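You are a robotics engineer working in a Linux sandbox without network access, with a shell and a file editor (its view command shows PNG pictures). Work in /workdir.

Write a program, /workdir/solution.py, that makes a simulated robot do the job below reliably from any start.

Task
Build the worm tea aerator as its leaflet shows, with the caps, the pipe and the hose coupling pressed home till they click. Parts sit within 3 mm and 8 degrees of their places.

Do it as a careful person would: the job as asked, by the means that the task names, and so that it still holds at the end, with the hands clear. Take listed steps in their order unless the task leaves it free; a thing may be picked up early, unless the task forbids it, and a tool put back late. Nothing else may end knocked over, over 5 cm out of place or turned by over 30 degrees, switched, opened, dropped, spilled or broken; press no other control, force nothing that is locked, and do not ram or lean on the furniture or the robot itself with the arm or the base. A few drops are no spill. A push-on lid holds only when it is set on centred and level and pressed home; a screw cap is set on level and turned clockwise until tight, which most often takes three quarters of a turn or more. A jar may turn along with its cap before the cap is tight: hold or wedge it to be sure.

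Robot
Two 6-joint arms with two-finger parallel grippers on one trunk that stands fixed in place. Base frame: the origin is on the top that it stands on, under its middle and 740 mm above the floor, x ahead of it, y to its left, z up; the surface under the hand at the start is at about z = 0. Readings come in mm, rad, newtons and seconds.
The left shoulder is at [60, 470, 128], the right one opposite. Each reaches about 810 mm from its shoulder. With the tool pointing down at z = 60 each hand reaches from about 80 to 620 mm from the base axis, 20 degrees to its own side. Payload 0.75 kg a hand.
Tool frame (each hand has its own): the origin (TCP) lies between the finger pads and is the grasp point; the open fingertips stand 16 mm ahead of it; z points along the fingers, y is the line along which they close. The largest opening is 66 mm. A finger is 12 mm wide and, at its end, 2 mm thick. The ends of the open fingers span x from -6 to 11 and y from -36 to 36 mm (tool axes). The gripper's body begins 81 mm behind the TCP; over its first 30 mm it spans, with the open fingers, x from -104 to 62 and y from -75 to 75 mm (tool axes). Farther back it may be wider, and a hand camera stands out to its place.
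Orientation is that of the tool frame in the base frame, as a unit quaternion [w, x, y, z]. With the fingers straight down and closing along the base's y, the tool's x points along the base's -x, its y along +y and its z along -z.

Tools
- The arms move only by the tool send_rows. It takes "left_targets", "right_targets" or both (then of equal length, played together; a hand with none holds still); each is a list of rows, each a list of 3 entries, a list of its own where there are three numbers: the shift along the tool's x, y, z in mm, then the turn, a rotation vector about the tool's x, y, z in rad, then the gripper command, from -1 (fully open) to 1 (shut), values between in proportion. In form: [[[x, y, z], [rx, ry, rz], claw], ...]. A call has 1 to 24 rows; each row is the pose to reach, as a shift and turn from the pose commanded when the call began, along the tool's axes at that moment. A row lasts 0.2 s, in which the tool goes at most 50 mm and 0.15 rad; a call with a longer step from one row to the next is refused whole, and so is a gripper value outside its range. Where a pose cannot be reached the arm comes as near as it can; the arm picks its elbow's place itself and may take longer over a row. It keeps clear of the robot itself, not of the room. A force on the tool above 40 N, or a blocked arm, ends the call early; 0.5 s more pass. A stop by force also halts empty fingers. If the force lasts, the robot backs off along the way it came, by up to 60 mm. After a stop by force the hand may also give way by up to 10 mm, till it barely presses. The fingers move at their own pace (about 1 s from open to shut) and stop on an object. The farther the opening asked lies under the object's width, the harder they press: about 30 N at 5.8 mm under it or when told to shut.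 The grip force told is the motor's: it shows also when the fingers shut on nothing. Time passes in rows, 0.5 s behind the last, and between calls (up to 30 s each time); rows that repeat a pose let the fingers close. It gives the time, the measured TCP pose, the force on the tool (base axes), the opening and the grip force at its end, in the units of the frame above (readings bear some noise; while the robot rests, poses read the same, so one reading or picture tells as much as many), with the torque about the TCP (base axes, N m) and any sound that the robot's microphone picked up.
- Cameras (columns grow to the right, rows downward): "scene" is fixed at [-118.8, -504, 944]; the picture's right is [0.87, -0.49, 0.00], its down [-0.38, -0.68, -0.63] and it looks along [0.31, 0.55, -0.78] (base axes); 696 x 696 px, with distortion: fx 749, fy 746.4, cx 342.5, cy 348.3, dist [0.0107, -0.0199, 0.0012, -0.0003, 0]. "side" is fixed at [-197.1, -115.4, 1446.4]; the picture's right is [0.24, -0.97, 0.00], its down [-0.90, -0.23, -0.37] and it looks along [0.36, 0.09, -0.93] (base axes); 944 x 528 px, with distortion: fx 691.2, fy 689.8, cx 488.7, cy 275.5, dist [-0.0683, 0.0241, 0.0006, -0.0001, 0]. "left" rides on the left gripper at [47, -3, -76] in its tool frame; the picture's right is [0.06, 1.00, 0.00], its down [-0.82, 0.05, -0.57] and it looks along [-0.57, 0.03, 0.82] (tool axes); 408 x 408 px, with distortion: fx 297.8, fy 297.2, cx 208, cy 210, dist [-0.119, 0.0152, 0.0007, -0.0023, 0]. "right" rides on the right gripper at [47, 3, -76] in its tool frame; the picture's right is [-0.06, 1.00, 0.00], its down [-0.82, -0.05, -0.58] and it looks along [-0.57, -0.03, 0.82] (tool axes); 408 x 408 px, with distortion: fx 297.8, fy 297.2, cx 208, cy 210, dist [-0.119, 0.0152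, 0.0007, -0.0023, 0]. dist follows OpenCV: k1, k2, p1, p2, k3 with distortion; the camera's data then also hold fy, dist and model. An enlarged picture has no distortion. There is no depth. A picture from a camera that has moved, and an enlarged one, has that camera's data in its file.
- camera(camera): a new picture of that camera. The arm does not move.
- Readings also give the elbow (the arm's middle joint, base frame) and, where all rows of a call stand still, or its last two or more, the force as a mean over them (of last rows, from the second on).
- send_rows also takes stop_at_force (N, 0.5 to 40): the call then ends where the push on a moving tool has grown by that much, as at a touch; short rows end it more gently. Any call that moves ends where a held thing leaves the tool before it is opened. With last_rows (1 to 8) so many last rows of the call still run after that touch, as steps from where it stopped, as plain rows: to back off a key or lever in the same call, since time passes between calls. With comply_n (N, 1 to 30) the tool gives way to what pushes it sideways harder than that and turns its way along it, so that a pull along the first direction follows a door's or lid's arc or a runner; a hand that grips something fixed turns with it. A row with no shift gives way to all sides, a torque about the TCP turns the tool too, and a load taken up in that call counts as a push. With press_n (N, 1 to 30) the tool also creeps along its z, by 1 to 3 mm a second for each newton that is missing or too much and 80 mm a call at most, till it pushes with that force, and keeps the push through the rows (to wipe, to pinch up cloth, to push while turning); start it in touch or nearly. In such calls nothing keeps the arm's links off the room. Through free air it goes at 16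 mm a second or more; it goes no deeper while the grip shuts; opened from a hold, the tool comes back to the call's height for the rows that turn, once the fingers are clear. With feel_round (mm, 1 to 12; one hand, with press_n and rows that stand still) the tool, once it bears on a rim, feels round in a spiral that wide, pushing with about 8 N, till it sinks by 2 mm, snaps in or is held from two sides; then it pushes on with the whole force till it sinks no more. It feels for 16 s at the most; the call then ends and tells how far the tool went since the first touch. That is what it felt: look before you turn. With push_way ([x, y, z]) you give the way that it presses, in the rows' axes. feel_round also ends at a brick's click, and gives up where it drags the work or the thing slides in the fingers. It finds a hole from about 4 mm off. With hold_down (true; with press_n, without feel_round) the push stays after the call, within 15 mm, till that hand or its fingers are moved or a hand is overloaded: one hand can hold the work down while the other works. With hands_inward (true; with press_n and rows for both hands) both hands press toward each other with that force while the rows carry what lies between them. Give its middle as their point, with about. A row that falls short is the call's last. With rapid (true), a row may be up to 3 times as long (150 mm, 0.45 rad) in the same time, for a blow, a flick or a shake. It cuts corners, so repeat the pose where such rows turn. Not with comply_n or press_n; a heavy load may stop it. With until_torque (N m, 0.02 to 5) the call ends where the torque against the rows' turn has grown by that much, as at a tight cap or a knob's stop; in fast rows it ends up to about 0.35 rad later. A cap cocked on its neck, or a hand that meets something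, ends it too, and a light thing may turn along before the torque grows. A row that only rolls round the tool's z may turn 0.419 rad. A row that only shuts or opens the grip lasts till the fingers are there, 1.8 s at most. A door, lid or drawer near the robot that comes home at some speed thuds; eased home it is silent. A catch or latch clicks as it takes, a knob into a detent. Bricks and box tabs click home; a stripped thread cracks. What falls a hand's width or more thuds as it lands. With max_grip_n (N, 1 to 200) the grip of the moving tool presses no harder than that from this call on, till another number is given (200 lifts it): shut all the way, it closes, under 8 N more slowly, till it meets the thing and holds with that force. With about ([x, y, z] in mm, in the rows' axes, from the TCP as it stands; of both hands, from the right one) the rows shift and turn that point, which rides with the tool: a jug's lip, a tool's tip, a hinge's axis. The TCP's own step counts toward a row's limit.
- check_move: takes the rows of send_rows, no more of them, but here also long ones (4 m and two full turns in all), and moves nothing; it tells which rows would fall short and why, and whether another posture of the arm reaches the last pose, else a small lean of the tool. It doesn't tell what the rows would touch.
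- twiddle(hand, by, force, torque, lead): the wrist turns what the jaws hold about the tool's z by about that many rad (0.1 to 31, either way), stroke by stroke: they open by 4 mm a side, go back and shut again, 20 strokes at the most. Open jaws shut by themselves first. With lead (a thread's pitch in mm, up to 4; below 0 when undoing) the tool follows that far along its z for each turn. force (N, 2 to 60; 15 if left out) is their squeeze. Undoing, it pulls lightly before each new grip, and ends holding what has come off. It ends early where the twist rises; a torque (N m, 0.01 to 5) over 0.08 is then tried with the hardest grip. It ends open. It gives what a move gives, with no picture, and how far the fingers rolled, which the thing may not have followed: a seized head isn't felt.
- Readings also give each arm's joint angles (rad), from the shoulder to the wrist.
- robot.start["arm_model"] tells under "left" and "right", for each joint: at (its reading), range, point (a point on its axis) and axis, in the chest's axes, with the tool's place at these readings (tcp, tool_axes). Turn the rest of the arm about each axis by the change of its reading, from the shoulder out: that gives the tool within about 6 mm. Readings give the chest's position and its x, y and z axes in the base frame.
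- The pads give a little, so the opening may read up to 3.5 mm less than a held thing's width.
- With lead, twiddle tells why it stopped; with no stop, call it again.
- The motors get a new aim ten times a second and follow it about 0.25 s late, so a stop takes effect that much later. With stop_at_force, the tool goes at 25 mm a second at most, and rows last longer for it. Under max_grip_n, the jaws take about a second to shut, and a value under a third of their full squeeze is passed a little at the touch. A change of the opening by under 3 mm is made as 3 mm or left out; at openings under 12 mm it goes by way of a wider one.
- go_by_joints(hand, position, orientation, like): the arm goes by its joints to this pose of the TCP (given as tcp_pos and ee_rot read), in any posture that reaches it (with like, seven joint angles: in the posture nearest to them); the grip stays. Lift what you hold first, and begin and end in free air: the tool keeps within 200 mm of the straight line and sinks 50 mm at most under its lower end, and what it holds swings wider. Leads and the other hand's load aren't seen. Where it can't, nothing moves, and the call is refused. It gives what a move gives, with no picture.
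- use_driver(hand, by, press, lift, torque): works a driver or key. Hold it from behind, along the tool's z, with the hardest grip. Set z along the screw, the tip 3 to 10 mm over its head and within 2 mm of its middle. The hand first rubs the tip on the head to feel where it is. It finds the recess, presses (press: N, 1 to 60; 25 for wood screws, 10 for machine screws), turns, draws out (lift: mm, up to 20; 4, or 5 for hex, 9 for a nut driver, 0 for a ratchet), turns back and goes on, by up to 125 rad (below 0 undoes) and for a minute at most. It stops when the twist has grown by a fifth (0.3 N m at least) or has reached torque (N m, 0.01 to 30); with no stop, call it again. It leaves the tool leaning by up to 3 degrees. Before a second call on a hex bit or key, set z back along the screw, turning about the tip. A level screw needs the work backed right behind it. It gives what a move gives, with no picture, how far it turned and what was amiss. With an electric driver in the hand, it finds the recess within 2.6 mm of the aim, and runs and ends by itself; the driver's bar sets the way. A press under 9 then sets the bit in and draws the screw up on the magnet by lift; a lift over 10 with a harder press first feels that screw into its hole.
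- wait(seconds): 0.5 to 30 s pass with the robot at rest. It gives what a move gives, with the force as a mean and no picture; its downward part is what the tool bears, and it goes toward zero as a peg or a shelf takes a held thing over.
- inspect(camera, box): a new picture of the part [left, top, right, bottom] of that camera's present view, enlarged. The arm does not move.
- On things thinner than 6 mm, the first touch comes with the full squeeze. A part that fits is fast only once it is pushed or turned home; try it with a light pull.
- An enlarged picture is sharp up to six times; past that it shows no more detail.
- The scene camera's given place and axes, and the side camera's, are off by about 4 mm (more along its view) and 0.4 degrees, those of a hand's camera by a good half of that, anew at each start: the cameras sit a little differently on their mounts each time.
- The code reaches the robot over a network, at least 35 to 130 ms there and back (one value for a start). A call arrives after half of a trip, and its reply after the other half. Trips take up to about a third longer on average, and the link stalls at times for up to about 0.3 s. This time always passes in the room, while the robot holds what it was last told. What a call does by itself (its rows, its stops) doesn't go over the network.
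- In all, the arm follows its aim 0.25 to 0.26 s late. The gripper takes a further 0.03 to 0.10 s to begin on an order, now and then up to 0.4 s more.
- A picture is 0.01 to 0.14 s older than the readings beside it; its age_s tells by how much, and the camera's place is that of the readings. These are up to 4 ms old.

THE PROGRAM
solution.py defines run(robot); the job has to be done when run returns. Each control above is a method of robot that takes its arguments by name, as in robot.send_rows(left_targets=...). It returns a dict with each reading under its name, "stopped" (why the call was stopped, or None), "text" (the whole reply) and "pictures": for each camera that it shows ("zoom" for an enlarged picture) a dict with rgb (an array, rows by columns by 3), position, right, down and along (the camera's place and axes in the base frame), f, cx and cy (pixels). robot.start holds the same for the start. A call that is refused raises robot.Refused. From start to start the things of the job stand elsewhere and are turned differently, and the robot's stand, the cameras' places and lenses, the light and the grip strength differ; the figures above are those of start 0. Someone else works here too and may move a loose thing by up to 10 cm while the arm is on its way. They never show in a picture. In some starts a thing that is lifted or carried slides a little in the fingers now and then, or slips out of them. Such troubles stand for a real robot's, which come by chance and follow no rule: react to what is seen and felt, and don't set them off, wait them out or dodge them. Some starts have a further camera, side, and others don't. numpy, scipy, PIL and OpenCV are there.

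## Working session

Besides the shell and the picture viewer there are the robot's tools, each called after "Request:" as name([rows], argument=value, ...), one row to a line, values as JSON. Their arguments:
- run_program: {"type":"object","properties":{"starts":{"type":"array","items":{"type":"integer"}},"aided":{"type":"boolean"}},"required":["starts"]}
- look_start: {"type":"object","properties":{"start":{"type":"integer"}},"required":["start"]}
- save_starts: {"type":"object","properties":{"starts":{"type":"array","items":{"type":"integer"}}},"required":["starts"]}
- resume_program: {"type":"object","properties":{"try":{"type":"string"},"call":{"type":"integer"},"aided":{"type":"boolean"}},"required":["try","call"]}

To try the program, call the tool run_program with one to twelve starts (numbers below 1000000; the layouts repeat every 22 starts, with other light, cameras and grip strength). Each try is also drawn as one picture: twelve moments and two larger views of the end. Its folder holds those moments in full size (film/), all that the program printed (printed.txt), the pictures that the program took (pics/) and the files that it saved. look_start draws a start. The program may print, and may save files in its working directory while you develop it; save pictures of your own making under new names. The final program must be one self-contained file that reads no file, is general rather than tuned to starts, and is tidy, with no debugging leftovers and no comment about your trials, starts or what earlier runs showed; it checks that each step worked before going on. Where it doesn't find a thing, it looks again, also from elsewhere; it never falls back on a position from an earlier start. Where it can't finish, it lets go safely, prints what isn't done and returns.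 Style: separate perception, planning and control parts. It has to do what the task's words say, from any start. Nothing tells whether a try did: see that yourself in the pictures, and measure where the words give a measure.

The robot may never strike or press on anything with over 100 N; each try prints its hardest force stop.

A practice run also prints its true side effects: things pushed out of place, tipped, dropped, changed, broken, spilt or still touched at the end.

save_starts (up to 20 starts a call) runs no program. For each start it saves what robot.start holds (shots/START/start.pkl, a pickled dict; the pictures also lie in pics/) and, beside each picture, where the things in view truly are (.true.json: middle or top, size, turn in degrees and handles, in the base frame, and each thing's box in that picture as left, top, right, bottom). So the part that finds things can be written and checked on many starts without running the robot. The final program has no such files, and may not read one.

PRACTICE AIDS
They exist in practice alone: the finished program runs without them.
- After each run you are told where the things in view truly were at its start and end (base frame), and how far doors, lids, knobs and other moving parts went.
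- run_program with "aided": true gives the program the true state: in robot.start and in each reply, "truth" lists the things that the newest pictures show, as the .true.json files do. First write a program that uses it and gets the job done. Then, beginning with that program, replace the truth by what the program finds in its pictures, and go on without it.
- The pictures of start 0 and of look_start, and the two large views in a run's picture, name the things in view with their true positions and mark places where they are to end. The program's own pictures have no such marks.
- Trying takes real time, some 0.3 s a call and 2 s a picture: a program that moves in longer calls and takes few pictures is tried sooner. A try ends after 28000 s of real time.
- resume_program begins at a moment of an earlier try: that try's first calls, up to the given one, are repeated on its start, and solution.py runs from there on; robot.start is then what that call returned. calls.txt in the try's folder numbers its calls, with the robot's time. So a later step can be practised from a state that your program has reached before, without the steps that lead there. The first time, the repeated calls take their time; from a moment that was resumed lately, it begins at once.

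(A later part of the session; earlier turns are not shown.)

```bash
cd /workdir && cat src/d_parts.py src/e_gripper.py src/f_arm.py
```

```text
from c_fit import *  # DEV

# ======================================================================================
# The kit: each part's frame has its origin in the middle and z up as it is built in
# ======================================================================================


def ring(inner, outer, height):
    return [(inner, 0), (outer, 0), (outer, height), (inner, height)]


class Kind:
    """A kind of part. `band` is the stretch of its side that the fingers may hold: radius, lowest, best and highest z."""

    def __init__(self, name, paint, profile, band, either_way=False, squeeze=4.5, lean=25):
        profile = np.array(profile, float)
        self.name, self.paint, self.either_way = name, paint, either_way
        self.squeeze, self.lean = squeeze, lean * DEG
        self.radius, self.half = profile[:, 0].max(), profile[:, 1].max() / 2
        self.profile = profile - [0, self.half]
        self.shape = Shape((0, 0, paint, self.profile))
        self.width = 2.0 * band[0]
        self.grip_low, self.grip_best, self.grip_high = np.array(band[1:]) - self.half
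        self.size = math.hypot(self.radius, self.half)
        self.mouth = -UP * self.half
        self.balls = np.array([(*((self.radius - 2) * level(k * math.pi / 4) + UP * z), 2.5) for k in range(8)
                               for z in np.linspace(2 - self.half, self.half - 2, int(self.half / 9) + 2)])

    def corners(self, frame, spare=0.0):
        """Points around both ends of the part."""
        return carry(frame, [(self.radius + spare) * level(k * math.pi / 3) + UP * end * (self.half + spare)
                             for k in range(6) for end in (-1, 1)])

    def depth(self, axis):
        """How far the part reaches below its middle when its z points along the axis."""
        return np.max(self.profile[:, 0] * math.hypot(axis[0], axis[1]) - self.profile[:, 1] * axis[2])


GASKET = Kind('gasket', 'black', ring(5.6, 16, 12), (16, 0, 6, 12), either_way=True)
STONE = Kind('stone', 'blue', ring(5.55, 14.5, 45), (14.5, 0, 27, 45), either_way=True)
CAP = Kind('cap', 'orange', [(0, 10), (5.35, 10), (5.35, 0), (12, 0), (12, 14.8), (9.4, 17), (0, 17)],
           (12, 0, 7.5, 14.8), squeeze=10)
PIPE = Kind('pipe', 'white', [(0, 0), (6.5, 0), (8, 2.5), (8, 162.5), (6.5, 165), (0, 165)],
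            (8, 40, 100, 160), either_way=True, squeeze=10, lean=15)
COLLAR = Kind('collar', 'red', ring(8.7, 15, 22), (15, 0, 12, 22), either_way=True)
BASKET = Kind('basket', 'steel', [(8.7, 0), (28, 0), (28, 80), (24.4, 80), (24.4, 3), (11.7, 3), (11.7, 80), (8.7, 80)],
              (28, 0, 55, 80))
LID = Kind('lid', 'green', [(8.7, 0), (28.5, 0), (28.5, 5), (15, 5), (15, 20), (8.7, 20)], (15, 5, 13, 20))
COUPLING = Kind('coupling', 'brass', [(0, 14), (8.35, 14), (8.35, 0), (13, 0), (13, 20), (4.6, 23), (4.6, 26.5),
                                      (6.05, 26.5), (4.6, 31.5), (6.05, 31.5), (4.6, 36.5), (6.05, 36.5), (4.6, 43), (0, 43)],
                (13, 0, 10, 20), squeeze=10)

DECK_RADIUS, DECK, POST_TOP, SOCKET_TOP, PIPE_TOP = 98.0, 26.5, 93.5, 44.5, 191.5
POSTS = [70.7 * level(k * math.pi / 2) for k in range(4)]


class Seat:
    """A part's place on the base: the height of its underside there, and where it first meets its post or socket."""

    def __init__(self, kind, place, bottom, entry, clicks=False):
        self.kind, self.clicks, self.travel = kind, clicks, entry - bottom
        self.frame = pose(None, place + UP * (bottom + kind.half))
        self.on_post = bool(norm(place))
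        self.top = bottom + 2 * kind.half

    def solid(self):
        return (*self.frame[:2, 3], self.kind.paint, self.kind.profile + [0, self.frame[2, 3]])


STEPS = [[Seat(GASKET, post, DECK, POST_TOP) for post in POSTS],
         [Seat(STONE, post, DECK + 12, POST_TOP) for post in POSTS],
         [Seat(CAP, post, DECK + 57, POST_TOP, clicks=True) for post in POSTS],
         [Seat(PIPE, 0 * UP, DECK, SOCKET_TOP, clicks=True)],
         [Seat(COLLAR, 0 * UP, SOCKET_TOP, PIPE_TOP)],
         [Seat(BASKET, 0 * UP, SOCKET_TOP + 22, PIPE_TOP)],
         [Seat(LID, 0 * UP, SOCKET_TOP + 102, PIPE_TOP)],
         [Seat(COUPLING, 0 * UP, PIPE_TOP - 14, PIPE_TOP, clicks=True)]]


def base_shape(built):
    """The socket, what shows of the posts, and the parts on their seats."""
    solids = [(0, 0, 'grey', np.array(ring(8.35, 16, SOCKET_TOP - DECK)) + [0, DECK])]
    for x, y, _ in POSTS:
        foot = max([DECK] + [seat.top for seat in built if np.allclose(seat.frame[:2, 3], (x, y))])
        if foot < POST_TOP:
            solids.append((x, y, 'brass', [(0, foot), (5, foot), (5, POST_TOP - 2.75), (3.5, POST_TOP), (0, POST_TOP)]))
    return Shape(*solids, *[seat.solid() for seat in built])


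BASE = base_shape([])
from d_parts import *  # DEV

WIDE_OPEN = 66.0


class FingerEdges:
    """The fingers' outline as their camera sees it, in the tool frame; fits like a Shape."""
    paints = ['black']
    lines = (((6, 0, 15.5), (-1.7, 0, 15.6), (0, -1, 0), 6),
             ((-2.5, 0.2, 13.5), (-20, 5.1, -35), (0, -1, 0), 40),
             ((8.4, 3.0, 14), (15.25, 17.5, -20), (0.8, 0.4, 0.4), 25))

    def __init__(self, gap):
        found = []
        for start, end, normal, count in self.lines:
            points = np.linspace(start, end, count + 2)[1:-1] + EY * gap / 2
            half = np.c_[points, np.tile(np.r_[unit(np.subtract(end, start)), normal], (count, 1))]
            found += [half, half * np.tile([1, -1, 1], 3)]
        self.found = np.concatenate(found)

    def edges(self, eye, spacing):
        count = len(self.found)
        return self.found[:, :3], self.found[:, 3:6], self.found[:, 6:], np.ones(count, bool), np.zeros(count, int)


def cover_fingers(view, tool, gap):
    """Mark the pixels that the camera's own fingers hide."""
    blade = [(6, 0, 15.7), (-1.7, 0, 15.7), (8, 2.2, 16), (-1.7, 2.2, 16), (-26, 6.8, -52), (21, 29, -45), (25, 3, -47)]
    knuckle = [(x, t, z) for x, z in ((10, -47), (26, -46), (32, -54), (32, -64), (0, -70)) for t in (2.5, 30)]
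    mask = np.zeros((view.height, view.width), np.uint8)
    for piece, side in itertools.product((blade, knuckle), (1, -1)):
        corners = carry(tool, (np.array(piece) + EY * gap / 2) * [1, side, 1])
        local = view.local(corners)
        hull = corners[cv2.convexHull((local[:, :2] / local[:, 2:]).astype(np.float32), returnPoints=False)[:, 0]]
        border = np.concatenate([np.linspace(a, b, 12) for a, b in zip(hull, np.roll(hull, -1, 0))])
        cv2.fillPoly(mask, [view.pixels(border).round().astype(np.int32)], 1)
    margin = 2 * int(1.5 + 0.35 * view.scale(tool[:3, 3])) + 1
    view.covered = cv2.dilate(mask, np.ones((margin, margin), np.uint8)).astype(np.float32)


def finger_balls():
    """Balls (x, y, z, radius) that fill one finger, y counted from its inner face."""
    balls = []
    for z in (15, 12.5, 9.5, 6, 2, -3, -9, -16, -24, -33, -43, -55, -68):
        back = 16 - z
        radius = min(1.1 + 0.17 * back, 13)
        low, high = max(-2.7 - 0.36 * back, -27) + radius, min(6.8 + 0.33 * back, 32) - radius
        balls += [(x, radius + 0.05 * back, z, radius) for x in np.linspace(low, high, 4)]
    return np.array(balls)


FINGER_BALLS = finger_balls()
BODY_BALLS = np.array(
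    [(x, y, -95, 15) for x in (-12, 12) for y in np.linspace(-62, 62, 8)]                   # rail
    + [(53, 0, -84, 13), (35, 0, -92, 10)]                                                  # camera in use
    + [(x, y, z, 15) for x, z in ((-92, -107), (-72, -115), (-94, -118), (-50, -122)) for y in (-10, 10)]
    + [(0, 0, z, 37) for z in (-130, -160, -195)], float)


def hand_balls(gap):
    finger = FINGER_BALLS + [0, gap / 2, 0, 0]
    return np.r_[finger, finger * [1, -1, 1, 1], BODY_BALLS]


class Block:
    """An obstacle: a box, or with two half sizes a cylinder along the frame's z; `margin` is kept from it."""

    def __init__(self, frame, half, margin=0.0):
        self.back, self.half, self.margin = inverse(frame), np.array(half, float), margin
        self.middle, self.size = frame[:3, 3], norm(half) + margin

    def distance(self, points):
        local = np.abs(carry(self.back, points))
        if len(self.half) == 2:
            local = np.stack([np.hypot(local[..., 0], local[..., 1]), local[..., 2]], -1)
        beyond = local - self.half
        return norm(np.maximum(beyond, 0), axis=-1) + np.minimum(beyond.max(-1), 0) - self.margin


def column(x, y, radius, top, margin=0.0, foot=0.0):
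    return Block(pose(None, (x, y, (foot + top) / 2)), (radius, (top - foot) / 2), margin)


def clearance(points, radii, blocks, enough=25.0):
    """Least room around each set of balls (the last axis but one), counted up to `enough`."""
    least = np.full(points.shape[:-1], enough)
    low, high = points.reshape(-1, 3).min(0), points.reshape(-1, 3).max(0)
    for block in blocks:
        reach = block.size + radii + enough
        if norm(np.clip(block.middle, low, high) - block.middle) < reach.max():
            near = ((points - block.middle) ** 2).sum(-1) < reach ** 2
            room = block.distance(points[near]) - np.broadcast_to(radii, near.shape)[near]
            least[near] = np.minimum(least[near], room)
    return least.min(-1)


def placed(frames, balls):
    """Centres of the balls for each of several frames."""
    frames = np.asarray(frames)
    return np.einsum('nij,mj->nmi', frames[:, :3, :3], balls[:, :3]) + frames[:, None, :3, 3]
from e_gripper import *  # DEV
from devtrace import *  # DEV

# ======================================================================================
# Control: one arm
# ======================================================================================

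WRIST_FLEX = 0.5 * DEG                                          # for each N m
STIFFNESS = np.array([43.0, 265.0, 227.0, 10.4, 37.0, 10.4])    # of the joints' servos, N m a radian


def claw_for(gap):
    return float(np.clip(1 - 2 * gap / WIDE_OPEN, -1, 1))


class Trouble(Exception):
    """A step did not go as planned; the scene has to be looked at anew."""


class Bump(Trouble):
    pass


class Slip(Trouble):
    pass


class Arm:
    """One arm: its readings corrected by calibration, moves that allow for joint friction, and its camera."""

    def __init__(self, robot, side):
        self.robot, self.side = robot, side
        self.kinematics = Kinematics(robot.start['arm_model'][side], np.array(robot.start['chest position']))
        self.errors = np.zeros(9)            # joint zero offsets, then the flex of shoulder, elbow and wrist
        self.told_mounts, self.greys = [], []
        self.mount_error = np.eye(4)
        self.lag_trim = np.zeros((2, 6))
        self.claw = -1.0
        self.take(robot.start)
        self.commanded = self.read_tool
        self.spare_view = View(robot.start['pictures'][side])
        self.note_mount(self.spare_view)
        self.heard = ''

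    # ---- state

    def take(self, reply):
        w, x, y, z = reply[self.side + '_ee_rot']
        self.read_tool = pose(Rotation.from_quat([x, y, z, w]).as_matrix(), reply[self.side + '_tcp_pos'])
        self.read_q = self.angles_of(self.read_tool, self.kinematics.from_readings(reply[self.side + '_joint angles']))
        self.gap = reply[self.side + '_finger_gap']
        self.squeeze = abs(reply[self.side + '_gripper_force'])
        self.force = np.array(reply[self.side + '_wrist_force'])

    def angles_of(self, tool, q):
        """Joint angles near q that give this tool pose."""
        scale = np.array([1, 1, 1, 100, 100, 100])
        for _ in range(2):
            now, points, axes = self.kinematics.chain(q)
            slopes = np.c_[np.cross(axes, now[:3, 3] - points), axes].T * scale[:, None]
            q = q + np.linalg.solve(slopes.T @ slopes + 100 * np.eye(6), slopes.T @ (difference(tool, now) * scale))
        return q

    def loads(self, q):
        """Gravity's torque on each joint in N m, from rough link masses."""
        tool, points, axes = self.kinematics.chain(q)
        centres = np.array([points[1] + 0.7 * (points[2] - points[1]), points[2] + 0.4 * (points[3] - points[2]),
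                            points[2] + 0.85 * (points[3] - points[2]), *carry(tool, [(0, 0, -155), (-22, 0, -100)])])
        weights = np.triu(np.ones((6, 5)), -1) * [0.8, 0.8, 0.32, 0.4, 0.6] * 9.81e-3
        return (np.cross(axes, weights @ centres - points * weights.sum(1, keepdims=True)) @ -UP)

    def correction(self, q, errors=None):
        """True joint angles less read ones."""
        errors = self.errors if errors is None else errors
        flex = np.r_[0, errors[6:8], np.full(3, WRIST_FLEX + errors[8])]
        return errors[:6] + flex * self.loads(q)

    @property
    def q(self):
        return self.read_q + self.correction(self.read_q)

    @property
    def tool(self):
        return self.kinematics.tool(self.q)

    # ---- camera

    def note_mount(self, view):
        self.told_mounts.append(difference(inverse(self.read_tool) @ view.told, np.eye(4)))
        self.told_mount = nudged(np.eye(4), np.median(self.told_mounts, axis=0))

    @property
    def mount(self):
        return self.mount_error @ self.told_mount

    def camera_pose(self, read_q, errors=None):
        return self.kinematics.tool(read_q + self.correction(read_q, errors)) @ self.mount

    def look(self, at=None):
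        """A picture from the hand; with `at`, enlarged to hold these points."""
        box = None if at is None else self.zoom_box(at)
        if box is None:
            reply = self.robot.camera(camera=self.side)
            picture = reply['pictures'][self.side]
            if len(self.greys) < 8:
                self.greys.append(usual_grey(picture['rgb']))
        else:
            reply = self.robot.inspect(camera=self.side, box=box)
            picture = reply['pictures']['zoom']
        view = View(picture, np.median(self.greys, axis=0))
        if len(self.told_mounts) < 25:
            self.note_mount(view)
        view.arm, view.gap = self, self.gap
        view.read_q = self.angles_of(view.told @ inverse(self.told_mount), self.read_q)
        self.place_view(view)
        trace_view(view, reply)  # DEV
        return view

    def place_view(self, view):
        view.frame = self.camera_pose(view.read_q)
        view.tool = view.frame @ inverse(self.mount)
        cover_fingers(view, view.tool, view.gap)
        return view

    def lens(self, tool=None):
        """The camera as it would stand with the tool at this pose."""
        self.spare_view.frame = (self.tool if tool is None else tool) @ self.mount
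        return self.spare_view

    def zoom_box(self, points):
        lens = self.lens()
        px = np.clip(lens.pixels(points), 0, [lens.width, lens.height])
        size = max(np.ptp(px, axis=0).max() + 16, lens.width / 6)
        if size > 0.85 * min(lens.width, lens.height):
            return None
        corner = np.clip((px.min(0) + px.max(0) - size) / 2, 0, [lens.width - size, lens.height - size])
        return [int(c) for c in (*corner, *(corner + size))]

    # ---- motion

    def lags(self, q):
        """How far the command leads each joint while it moves up (first row) or down."""
        load = self.loads(q)
        both = np.array([[0.12, 0.12, -0.07, 0.13, 0.12, 0.2], [-0.12, -0.22, -0.85, -0.15, -0.25, -0.2]])
        both[:, 1] += -0.12 * load[1] + np.array([0.065, -0.065]) * abs(load[1])
        both[:, 2] += np.array([-0.03, -0.12]) * (load[2] - 4.7)
        both[:, 3] -= 0.35 * load[3]
        return both * DEG + self.lag_trim

    def aim(self, q, going):
        """The pose to command for the true joint angles q; `going` is each joint's direction, from -1 to 1."""
        up, down = self.lags(q)
        return self.kinematics.tool(q - self.correction(q) + (up + down) / 2 + going * (up - down) / 2)

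    def call(self, name, **arguments):
        try:
            reply = getattr(self.robot, name)(**arguments)
        except self.robot.Refused as refusal:
            raise Trouble(f'{name} refused: {refusal}')
        self.take(reply)
        self.heard += reply['text']
        trace(self, name, reply)  # DEV
        if reply['stopped']:
            self.commanded = self.read_tool
            raise (Bump if 'force' in reply['stopped'] or 'block' in reply['stopped'] else Slip)(reply['stopped'])
        return reply

    def send(self, aims, **options):
        """Play commanded poses as rows, adding rows where a step would be too long."""
        rows, last = [], self.commanded
        for aim in aims:
            step = difference(aim, last)
            count = int(max(norm(step[:3]) / 48, norm(step[3:]) / 0.145)) + 1
            rows += [nudged(last, step * (k + 1) / count) for k in range(count)]
            last = aim
        while rows:
            back = inverse(self.commanded)
            count = len(rows) if len(rows) <= 24 else min(24, len(rows) - 6)
            moves = [back @ row for row in rows[:count]]
            targets = [[move[:3, 3].tolist(), turn_vector(move).tolist(), self.claw] for move in moves]
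            self.call('send_rows', **{self.side + '_targets': targets}, **options)
            self.commanded, rows = rows[count - 1], rows[count:]

    def follow(self, path, pace=30.0, pause=0, free=True):
        """Pass through true joint angles at `pace` mm a row, then ease the motors into their dead band.

        In `free` air, what each joint then lacks is its lag in this posture, and is allowed for from then on."""
        aims, start, last, going = [], self.q, self.q, np.zeros(6)
        for q in path:
            step = difference(self.kinematics.tool(q), self.kinematics.tool(last))
            count = int(max(norm(step[:3]), np.abs(q - last).max() * 330, norm(step[3:]) * 280) / pace) + 1
            going = np.clip(going + (q - last) / (0.04 * DEG), -1, 1)
            aims += [self.aim(last + (q - last) * min((k + 1) / count, 1), going) for k in range(count + pause)]
            last = q
        self.send(aims + aims[-1:] * (3 - pause) + [self.aim(last, going * 0.3)])
        trace_move(self, start, last, going, free)  # DEV
        if free:
            lack = np.clip(last - self.q, -0.5 * DEG, 0.5 * DEG)
            self.lag_trim += 0.8 * lack * np.array([going > 0.9, going < -0.9])
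            self.lag_trim = np.clip(self.lag_trim, -0.8 * DEG, 0.8 * DEG)

    def straight(self, tool, spacing=12.0):
        """Joint angles along the straight way to a tool pose."""
        start = self.tool
        step = difference(tool, start)
        count = int(max(norm(step[:3]), 150 * norm(step[3:])) / spacing) + 1
        path = [self.q]
        for k in range(count):
            q = self.kinematics.posture(nudged(start, step * (k + 1) / count), margin=0.02, spare=1.0, bent=0.1)
            if q is None or np.abs(q - path[-1]).max() > 1.0:
                raise Trouble('the straight way leaves the reach')
            path.append(q)
        return path[1:]

    def line(self, tool, pace=13.0, free=True):
        self.follow(self.straight(tool, min(pace * 0.95, 12.0)), pace, free=free)

    def settle(self, tool, point, tolerance, pace=13.0):
        """Bring a point that rides on the tool to its place: within `tolerance` sideways, twice that in height."""
        for _ in range(6):
            miss = (carry(self.tool, point) - carry(tool, point)) * [1, 1, 0.5]
            if norm(miss) < tolerance and norm(difference(self.tool, tool)[3:]) < 0.015:
                return
            self.line(tool, pace)

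    def yielding(self, q, point, force):
        """How far the joints give way when the tool's point pushes with a force."""
        tool, points, axes = self.kinematics.chain(q)
        return np.cross(axes, carry(tool, point) - points) @ force / 1000 / STIFFNESS

    def push(self, q, point, forces):
        """Press with one force after another, a row each, at the posture q."""
        self.send([self.aim(q + self.yielding(q, point, force), np.zeros(6)) for force in forces])

    def set_gap(self, gap):
        self.claw = claw_for(gap)
        self.send([self.commanded])
```

```bash
cd /workdir && cat src/g_calibrate.py src/h_route.py src/i_furniture.py src/j_spot.py
```

```text
from f_arm import *  # DEV


def firmness(place, tilt, axes=np.eye(3)):
    """6 x 6 weight of a nudge from standard deviations in mm and rad along the given axes."""
    weight = np.zeros((6, 6))
    weight[:3, :3] = axes @ np.diag(np.broadcast_to(place, 3) ** -2.0) @ axes.T
    weight[3:, 3:] = axes @ np.diag(np.broadcast_to(tilt, 3) ** -2.0) @ axes.T
    return weight


def measure_mount(arm, views):
    """Where the camera sits on the hand, from the outline of the open fingers."""
    for view in views:
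        view.frame, view.covered = arm.told_mount, np.zeros_like(view.covered)
    fit = Fit(views, FingerEdges(WIDE_OPEN), np.eye(4), spans=(25, 18, 12, 8, 5, 3, 2, 2),
              belief=(np.eye(4), firmness(2.5, 0.003)))
    if fit.score > 0.6:
        arm.mount_error = inverse(fit.frame)
    for view in views:
        arm.place_view(view)
    return fit.score


def search_base(view):
    """The base's pose anywhere before the robot: four brass posts on a square."""
    brass = cv2.GaussianBlur(view.paint('brass') * (1 - view.covered), (0, 0), 1.5)
    step = 2.0
    x, y = np.meshgrid(np.arange(100, 620, step), np.arange(-300, 300, step), indexing='ij')
    evidence = np.zeros(x.shape, np.float32)
    for z in np.linspace(DECK + 8, POST_TOP - 8, 6):
        points = np.stack([x, y, np.full(x.shape, z)], -1)
        evidence += sample(brass, view.pixels(points)) * view.shows(points) / 6
    evidence = np.clip(evidence - cv2.blur(evidence, (13, 13)), 0, 0.45)
    evidence = cv2.GaussianBlur(cv2.dilate(evidence, np.ones((5, 5), np.uint8)), (0, 0), 1.5)
    best = (0, None)
    for heading in np.arange(0, 90, 3) * DEG:
        shifts = np.round(np.array(POSTS) @ turn(UP * heading).T / step).astype(int)
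        total = sum(np.roll(evidence, (-dx, -dy), (0, 1)) for dx, dy, _ in shifts)
        cell = np.unravel_index(np.argmax(total), total.shape)
        if total[cell] > best[0]:
            best = (total[cell], pose(turn(UP * heading), (x[cell], y[cell], 0)))
    return None if best[1] is None else fit_base(view, best[1], reach=6)


def fit_base(view, guess, reach=40):
    fit = Fit([view], BASE, slide(view, BASE, guess, reach), spans=(10, 8, 6, 4, 2.5, 2, 2))
    return fit if fit.score > 0.5 and fit.count > 60 else None


class Sighting:
    """A fitted pose, tied to the joint readings at which it was seen; of a round part only the place counts."""

    def __init__(self, view, fit, whole=False):
        self.arm, self.read_q = view.arm, view.read_q
        self.in_camera = inverse(fit.seen_from) @ fit.frame
        doubt = np.linalg.inv(fit.weight / 4 + 1e-4 * np.eye(6)) + np.diag([0.3 ** 2] * 3 + [0.0015 ** 2] * 3)
        self.weight = np.linalg.inv(doubt)
        if not whole:
            sight = fit.frame[:3, 3] - view.eye
            self.weight = np.zeros((6, 6))
            self.weight[:3, :3] = np.linalg.inv(doubt[:3, :3] + np.outer(sight, sight) * 0.015 ** 2)

    def frame(self, errors=None):
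        return self.arm.camera_pose(self.read_q, errors) @ self.in_camera


JOINT_DOUBT = np.array([0.8, 0.5, 0.5, 1.8, 1.8, 1.8, 0.03, 0.03, 0.15]) * DEG


def calibrate(arms, marks):
    """Set the arms' errors to agree with all sightings of the marks: (pose, its doubt, sightings). Returns their poses."""
    spread = np.concatenate([JOINT_DOUBT] * len(arms) + [doubt for _, doubt, _ in marks])
    scaled, first = np.zeros(len(spread)), 9 * len(arms)
    for robust in (False, True, True, True, True):
        values, normal, pull = scaled * spread, np.eye(len(spread)), -scaled
        for index, (frame, _, sightings) in enumerate(marks):
            of_mark = slice(first + 6 * index, first + 6 * index + 6)
            for sighting in sightings:
                of_arm = slice(9 * arms.index(sighting.arm), 9 * arms.index(sighting.arm) + 9)
                seen = sighting.frame(values[of_arm])
                miss = difference(seen, nudged(frame, values[of_mark]))
                slopes = np.zeros((6, len(spread)))
                slopes[:, of_mark] = np.eye(6)
                slopes[:, of_arm] = np.array([difference(seen, sighting.frame(values[of_arm] + 1e-5 * e))
                                              for e in np.eye(9)]).T / 1e-5
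                slopes *= spread
                weight = sighting.weight / (1 + robust * (miss @ sighting.weight @ miss) / 9)
                normal, pull = normal + slopes.T @ weight @ slopes, pull + slopes.T @ weight @ miss
        scaled = scaled + np.linalg.solve(normal, pull)
    values = scaled * spread
    for index, arm in enumerate(arms):
        arm.errors = values[9 * index:9 * index + 9]
    return [nudged(frame, step) for (frame, _, _), step in zip(marks, values[first:].reshape(-1, 6))]
from g_calibrate import *  # DEV

# ======================================================================================
# Planning: ways through free air
# ======================================================================================


def link_balls(kinematics, q):
    """Centres of balls along the upper arm and the forearm."""
    points = kinematics.chain(q)[1]
    return np.r_[np.linspace(points[1], points[2], 7)[3:], np.linspace(points[2], points[3], 8)[1:]]


LINK_RADII = np.array([35, 35, 38, 45, 40, 35, 35, 35, 38, 38, 38], float)


def room_along(arm, postures, balls, blocks):
    """Room around the arm and the balls that ride on its tool, for each posture."""
    hand = placed([arm.kinematics.tool(q) for q in postures], balls)
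    links = np.array([link_balls(arm.kinematics, q) for q in postures])
    return np.minimum(clearance(hand, balls[:, 3], blocks), clearance(links, LINK_RADII, blocks))


def sweep(arm, a, b):
    """About how far the hand travels between two postures."""
    reach = norm((arm.kinematics.tool(a)[:3, 3] + arm.kinematics.tool(b)[:3, 3]) / 2 - arm.kinematics.shoulder)
    return norm((b - a) * [reach + 40, reach, 420, 220, 220, 130])


def route(arm, goal, balls, blocks, margin=14.0):
    """Postures to pass on a clear way to the goal, lowest way first; None if there is no such way."""
    start, kinematics = arm.q, arm.kinematics
    ends = room_along(arm, [start, goal], balls, blocks)
    known = {}

    def clear(a, b):
        key = a.tobytes() + b.tobytes()
        if key not in known:
            postures = np.linspace(a, b, int(sweep(arm, a, b) / 14) + 2)
            needed = [min(margin, ends[0] - 1.5 + 0.1 * sweep(arm, start, q), ends[1] - 1.5 + 0.1 * sweep(arm, q, goal))
                      for q in postures]
            known[key] = np.all(room_along(arm, postures, balls, blocks) >= needed)
        return known[key]

    heights = sorted(itertools.product((0, 35, 70, 120, 180, 260), repeat=2), key=sum)
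    for detour in (False, True):
        for first, second in heights:
            way = [start, kinematics.raised(start, first) if first else start,
                   kinematics.raised(goal, second) if second else goal, goal]
            if detour:
                middle = (way[1] + way[2]) / 2
                way.insert(2, np.r_[middle[0], -0.6, 1.7, middle[3:]])
            legs = [(a, b) for a, b in zip(way, way[1:]) if a is not b]
            if all(clear(a, b) for a, b in sorted(legs, key=lambda leg: sweep(arm, *leg))):
                return [b for _, b in legs]
    return None


def viewing_pose(arm, point, distance, heading, lean, off_axis=0.0):
    """Tool pose from which the camera sees the point, `off_axis` toward the picture's free upper half."""
    axes = tool_axes(heading, lean)
    sight = arm.mount[:3, :3] @ [0, -math.sin(off_axis), math.cos(off_axis)]
    return pose(axes, point - axes @ (arm.mount[:3, 3] + distance * sight))


def bearing(arm, point):
    way = np.asarray(point)[:2] - arm.kinematics.shoulder[:2]
    return math.atan2(way[1], way[0])
from h_route import *  # DEV

# ======================================================================================
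# Perception: what stands on the bench besides the parts
# ======================================================================================

BOARD_TOP = 9.0


class Slab:
    """A flat box with its origin in the middle of its underside; fits like a Shape."""
    paints = ['wood']

    def __init__(self, half_x, half_y):
        self.half = np.array([half_x, half_y, 0.0])

    def edges(self, eye, spacing):
        found = []
        for out in (EX, EY, -EX, -EY):
            along = np.cross(UP, out)
            length = abs(along @ self.half) - 3
            foot = out * self.half + along * np.linspace(-length, length, min(int(length / spacing), 50) + 2)[:, None]
            facing = (eye - out * self.half) @ out > 0.15 * eye[2]
            for z, outline in ((0, True), (BOARD_TOP, False)) if facing else ((BOARD_TOP, True),):
                found.append(np.c_[foot + UP * z, np.tile(np.r_[along, out, outline], (len(foot), 1))])
        found = np.concatenate(found)
        return found[:, :3], found[:, 3:6], found[:, 6:9], found[:, 9] > 0, np.zeros(len(found), int)


def pegs(*rows):
    return [(x, y, 'wood', [(0, BOARD_TOP), (r, BOARD_TOP), (r, BOARD_TOP + h), (0, BOARD_TOP + h)])
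            for x, ys, r, h in rows for y in ys]


BOARD = Slab(99.5, 119.5)
HOLDER, HOLDER_TOP = np.array([60.0, -75.0, 0.0]), 40.0
SMALL_PEGS = Shape(*pegs(*[(x, (-93, -31, 31, 93), 4.5, h) for x, h in ((-65, 6), (0, 6), (66, 14))]))
LARGE_PEGS = Shape(*pegs((-50, (-80, 0, 80), 6.5, 9), (50, (60,), 6.5, 9)),
                   (*HOLDER[:2], 'wood', np.array(ring(9.15, 13.6, HOLDER_TOP - BOARD_TOP)) + [0, BOARD_TOP]))
LEAFLET_SLOPE, LEAFLET_SLANT = 54 * DEG, 300.0


def columns(shape, frame):
    """An obstacle for each solid of an upright shape."""
    return [column(*carry(frame, (x, y, 0))[:2], *profile.max(0), foot=profile[:, 1].min()) for x, y, profile in shape.solids]


class Board:
    """One of the two wooden trays that the kit came on."""

    def __init__(self, frame, pegs):
        self.frame, self.pegs = frame, pegs

    def covers(self, point, border=0.0):
        return np.all(np.abs(carry(inverse(self.frame), point)[:2]) < BOARD.half[:2] + border)

    def slab(self):
        return Block(self.frame @ pose(None, UP * (BOARD_TOP - 20) / 2), (*BOARD.half[:2], (BOARD_TOP + 20) / 2))

    def refit(self, view):
        fit = Fit([view], BOARD, self.frame, spans=(7 * view.scale(self.frame[:3, 3]) ** 0.5, 5, 3, 2),
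                  belief=(self.frame, firmness([3, 3, 0.3], [0.001, 0.001, 0.01])))
        if fit.count > 25 and fit.score > 0.4:
            self.frame = levelled(fit.frame)


def levelled(frame):
    return pose(turn(UP * math.atan2(frame[1, 0], frame[0, 0])), frame[:3, 3] * [1, 1, 0])


class Grid:
    """A grid over the bench, as seen from above."""

    def __init__(self, step=2.0, x=(40, 680), y=(-680, 680)):
        self.step = step
        self.x, self.y = np.meshgrid(np.arange(*x, step), np.arange(*y, step), indexing='ij')

    def points(self, z):
        return np.stack([self.x, self.y, np.full(self.x.shape, float(z))], -1)

    def place(self, row, column):
        return np.array([self.x[0, 0] + row * self.step, self.y[0, 0] + column * self.step, 0.0])

    def mosaic(self, views, layer, z):
        """Mean of a picture layer over the views that show each cell, near and steep views counting most."""
        points, total, weight = self.points(z), 0.0, 1e-6
        for view in views:
            px = view.pixels(points)
            steep = ((view.eye[2] - z) / norm(points - view.eye, axis=-1)) ** 6
            share = view.shows(points) * (sample(view.covered, px) < 0.5) * steep
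            total, weight = total + share * sample(layer(view), px), weight + share
        return total / weight, weight > 0.03


def find_boards(views):
    """The boards, from board-sized patches of wood; their pegs tell which is which and how it is turned."""
    grid = Grid()
    wood = grid.mosaic(views, lambda view: view.paint('wood'), BOARD_TOP)[0] > 0.5
    wood = cv2.morphologyEx(wood.astype(np.uint8), cv2.MORPH_OPEN, np.ones((5, 5), np.uint8))
    boards = []
    for contour in cv2.findContours(wood, cv2.RETR_EXTERNAL, cv2.CHAIN_APPROX_SIMPLE)[0]:
        (column, row), sides, angle = cv2.minAreaRect(contour)
        middle = grid.place(row, column)
        if min(sides) * grid.step < 150 or max(sides) * grid.step > 290 or abs(middle[1]) > 540:
            continue
        near = sorted(views, key=lambda view: (not view.shows(middle), norm(view.eye - middle)))[:5]
        turned = [pose(turn(UP * (quarter - angle) * DEG), middle) for quarter in (0, 90)]
        frame = levelled(max((Fit(near, BOARD, guess, spans=(12, 8, 5, 2.5, 2),
                                  belief=(guess, firmness([10, 10, 1], [0.003, 0.003, 0.1]))) for guess in turned),
                             key=lambda fit: fit.score).frame)
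        options = [Board(frame @ pose(turn(UP * half)), pegs) for half in (0, math.pi) for pegs in (SMALL_PEGS, LARGE_PEGS)]
        boards.append(max(options, key=lambda board: peg_evidence(near, board)))
    return boards


def peg_evidence(views, board):
    """Mean strength of the colour steps along the pegs' edges, the taller pegs counting more."""
    matches = [m for m in (Edges(view, board.pegs, board.frame, 2.5, spacing=2.0) for view in views) if m.count]
    return sum(m.merit.sum() for m in matches) / (sum(m.count for m in matches) + 10)


def find_leaflets(views):
    """Frames at the middle of the leaflets' lower edges, where the bench's grey steps up to the paper's white."""
    grid = Grid(x=(300, 700))
    light, seen = grid.mosaic(views, lambda view: np.log(view.tone[..., 2] + 10), 3.0)
    plain = grid.mosaic(views, lambda view: view.paint('grey'), 3.0)[0] * seen
    light, plain = (cv2.blur(layer.astype(np.float32), (3, 4)) for layer in (light, plain))
    rise = np.roll(light, -3, 0) - np.roll(light, 4, 0)
    rise = np.clip(rise, -0.1, 0.2) * np.roll(plain, -3, 0) * np.roll(plain, 4, 0)
    rows, columns = np.indices(rise.shape)
    span, found = int(410 / grid.step), []
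    for _ in range(2):
        best = (0.045, None)
        for slope in np.arange(-0.25, 0.25, 0.006):
            slanted = sample(rise, np.stack([columns, rows + slope * (columns - rise.shape[1] / 2)], -1))
            total = cv2.blur(slanted, (span, 1), borderType=cv2.BORDER_CONSTANT)
            row, column = np.unravel_index(np.argmax(total), total.shape)
            if total[row, column] > best[0]:
                best = (total[row, column], (row + slope * (column - rise.shape[1] / 2), column, slope))
        if best[1]:
            row, column, slope = best[1]
            found.append(pose(turn(-UP * math.atan(slope)), grid.place(row, column)))
            rise[:, max(column - span // 2 - 10, 0):column + span // 2 + 10] = 0
    return found


def leaflet_block(frame):
    face = frame @ pose(turn(EY * (math.pi / 2 - LEAFLET_SLOPE))) @ pose(None, (30, 0, LEAFLET_SLANT / 2))
    return Block(face, (30, 245, LEAFLET_SLANT / 2), margin=4.0)


def find_pots(views):
    """Middles of the patches of earthenware that are too wide to be parts."""
    grid = Grid(step=3.0)
    clay = grid.mosaic(views, lambda view: np.maximum(view.paint('orange'), view.paint('red')), 40.0)[0] > 0.45
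    width, found = cv2.distanceTransform(clay.astype(np.uint8), cv2.DIST_L2, 3) * grid.step, []
    while width.max() > 22:
        row, column = np.unravel_index(np.argmax(width), width.shape)
        found.append(grid.place(row, column))
        cv2.circle(width, (int(column), int(row)), int(36 / grid.step), 0, -1)
    return found
from i_furniture import *  # DEV

# ======================================================================================
# Perception: finding a part in a picture
# ======================================================================================


def resting_axes(kind):
    """Ways in which a part may have come to rest: upright, propped up, lying and upside down."""
    propped = [unit(UP + 0.4 * level(k * math.pi / 3)) for k in range(6)]
    lying = [level(k * math.pi / 8) for k in range(8)]
    axes = [UP] + propped + lying
    return axes if kind.either_way else axes + [-axis for axis in axes]


def colour_layer(view, kind):
    if kind is COUPLING:
        return cv2.morphologyEx(view.paint('brass'), cv2.MORPH_CLOSE, np.ones((9, 9), np.uint8))
    return view.paint('mesh' if kind is BASKET else kind.paint)


def coarse(view, kind, scale):
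    """The view at a size that suits the search for this kind."""
    return view.reduced((1.1 if kind is BASKET else 2.2) / scale)


def filled(mask):
    contours = cv2.findContours(mask.astype(np.uint8), cv2.RETR_EXTERNAL, cv2.CHAIN_APPROX_SIMPLE)[0]
    return cv2.drawContours(np.zeros(mask.shape, np.uint8), contours, -1, 1, -1)


class Patch:
    """The pixels of a kind's colour around one place, holes filled, and those that nothing hides."""

    def __init__(self, view, kind, pixel, radius, hidden):
        self.view, self.kind = view, kind
        near = cv2.circle(np.zeros(hidden.shape, np.uint8), (int(pixel[0]), int(pixel[1])), int(radius), 1, -1)
        self.open = near & ~hidden
        self.mask = filled(self.open & (colour_layer(view, kind) > 0.45)) & self.open
        count, labels, stats, middles = cv2.connectedComponentsWithStats(self.mask)
        self.middle = np.array(pixel, float)
        if count > 1:
            best = 1 + np.argmax(stats[1:, 4] / (1 + (norm(middles[1:] - pixel, axis=1) / radius * 3) ** 2))
            self.mask, self.middle = (labels == best).astype(np.uint8), middles[best]

    def outline(self, frame):
        return silhouette(self.view, self.kind.shape, frame) & self.open

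    def overlap(self, frame):
        outline = self.outline(frame)
        return cv2.countNonZero(outline & self.mask) / max(cv2.countNonZero(outline | self.mask), 1)

    def guess(self, axis, ground):
        """The part with this axis, resting at the given height, laid over the patch."""
        z, pixel = ground + self.kind.depth(axis), self.middle
        for _ in range(2):
            frame = axis_pose(self.view.at_height(pixel, z)[0], axis)
            moments = cv2.moments(self.outline(frame), True)
            if moments['m00']:
                pixel = pixel + self.middle - np.array([moments['m10'], moments['m01']]) / moments['m00']
        return axis_pose(self.view.at_height(pixel, z)[0], axis)


def refine(view, kind, frame, others, slack=4.0, tilt=0.3):
    """Fit a part from a guess that may be `slack` mm off."""
    first = float(np.clip(slack * view.scale(frame[:3, 3]), 4, 24))
    spans = [span for span in (first, 0.7 * first, 0.45 * first, 0.25 * first) if span > 3.2] + [3, 2]
    belief = (frame, firmness([2 * slack, 2 * slack, slack], tilt))
    return Fit([view], kind.shape, frame, spans, belief, others)


def identify(view, patch, ground, others, known=None, thorough=False):
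    """The pose that best explains a patch of the (coarse) view: its fit, with `overlap` and `merit` added."""
    kind = patch.kind

    def judged(guess):
        fit = refine(patch.view, kind, guess, others)
        if view is not patch.view:
            fit = refine(view, kind, fit.frame, others, slack=1.2, tilt=0.1)
        fit.overlap = patch.overlap(fit.frame)
        afloat = max(abs(fit.frame[2, 3] - kind.depth(fit.frame[:3, 2]) - ground) - 9, 0)
        fit.merit = fit.score + 0.5 * fit.overlap - 0.02 * afloat
        return fit

    fits = [] if known is None else [judged(known)]
    if fits and fits[0].score > 0.75 and fits[0].overlap > 0.8 and not thorough:
        return fits[0]
    guesses = [patch.guess(axis, ground) for axis in resting_axes(kind)]
    overlaps = np.array([patch.overlap(guess) + 0.1 * (abs(guess[2, 2]) > 0.99) for guess in guesses])
    if overlaps.max() < 0.5 and not fits:
        return None
    tried = []
    for index in np.argsort(-overlaps):
        if len(tried) < (10 if thorough else 6) and all(guesses[index][:3, 2] @ axis < 0.97 for axis in tried):
            fits.append(judged(guesses[index]))
            tried.append(guesses[index][:3, 2])
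    most = max(fit.count for fit in fits) + 1
    return max(fits, key=lambda fit: fit.merit - fit.score + (fit.support - 0.35 * fit.count) / most)


def seeds(view, kind, free, scale):
    """Pixels amid patches of the kind's colour that are about as large as the part, the best first."""
    size = kind.radius * scale
    mask = filled(free & (colour_layer(view, kind) > 0.45))
    width = cv2.distanceTransform(cv2.copyMakeBorder(mask, 1, 1, 1, 1, cv2.BORDER_CONSTANT), cv2.DIST_L2, 3)[1:-1, 1:-1]
    least = 0.5 * min(kind.radius, kind.half + 4) * scale
    wide = cv2.dilate((width > 1.9 * size).astype(np.uint8), np.ones((int(5 * size) | 1,) * 2, np.uint8))
    width, found = cv2.GaussianBlur(width * (1 - wide), (0, 0), 1.5), []
    while width.max() > least and len(found) < 8:
        row, column = np.unravel_index(np.argmax(width), width.shape)
        found.append(np.array([column, row]))
        cv2.circle(width, (int(column), int(row)), int(1.3 * size), 0, -1)
    return found
```

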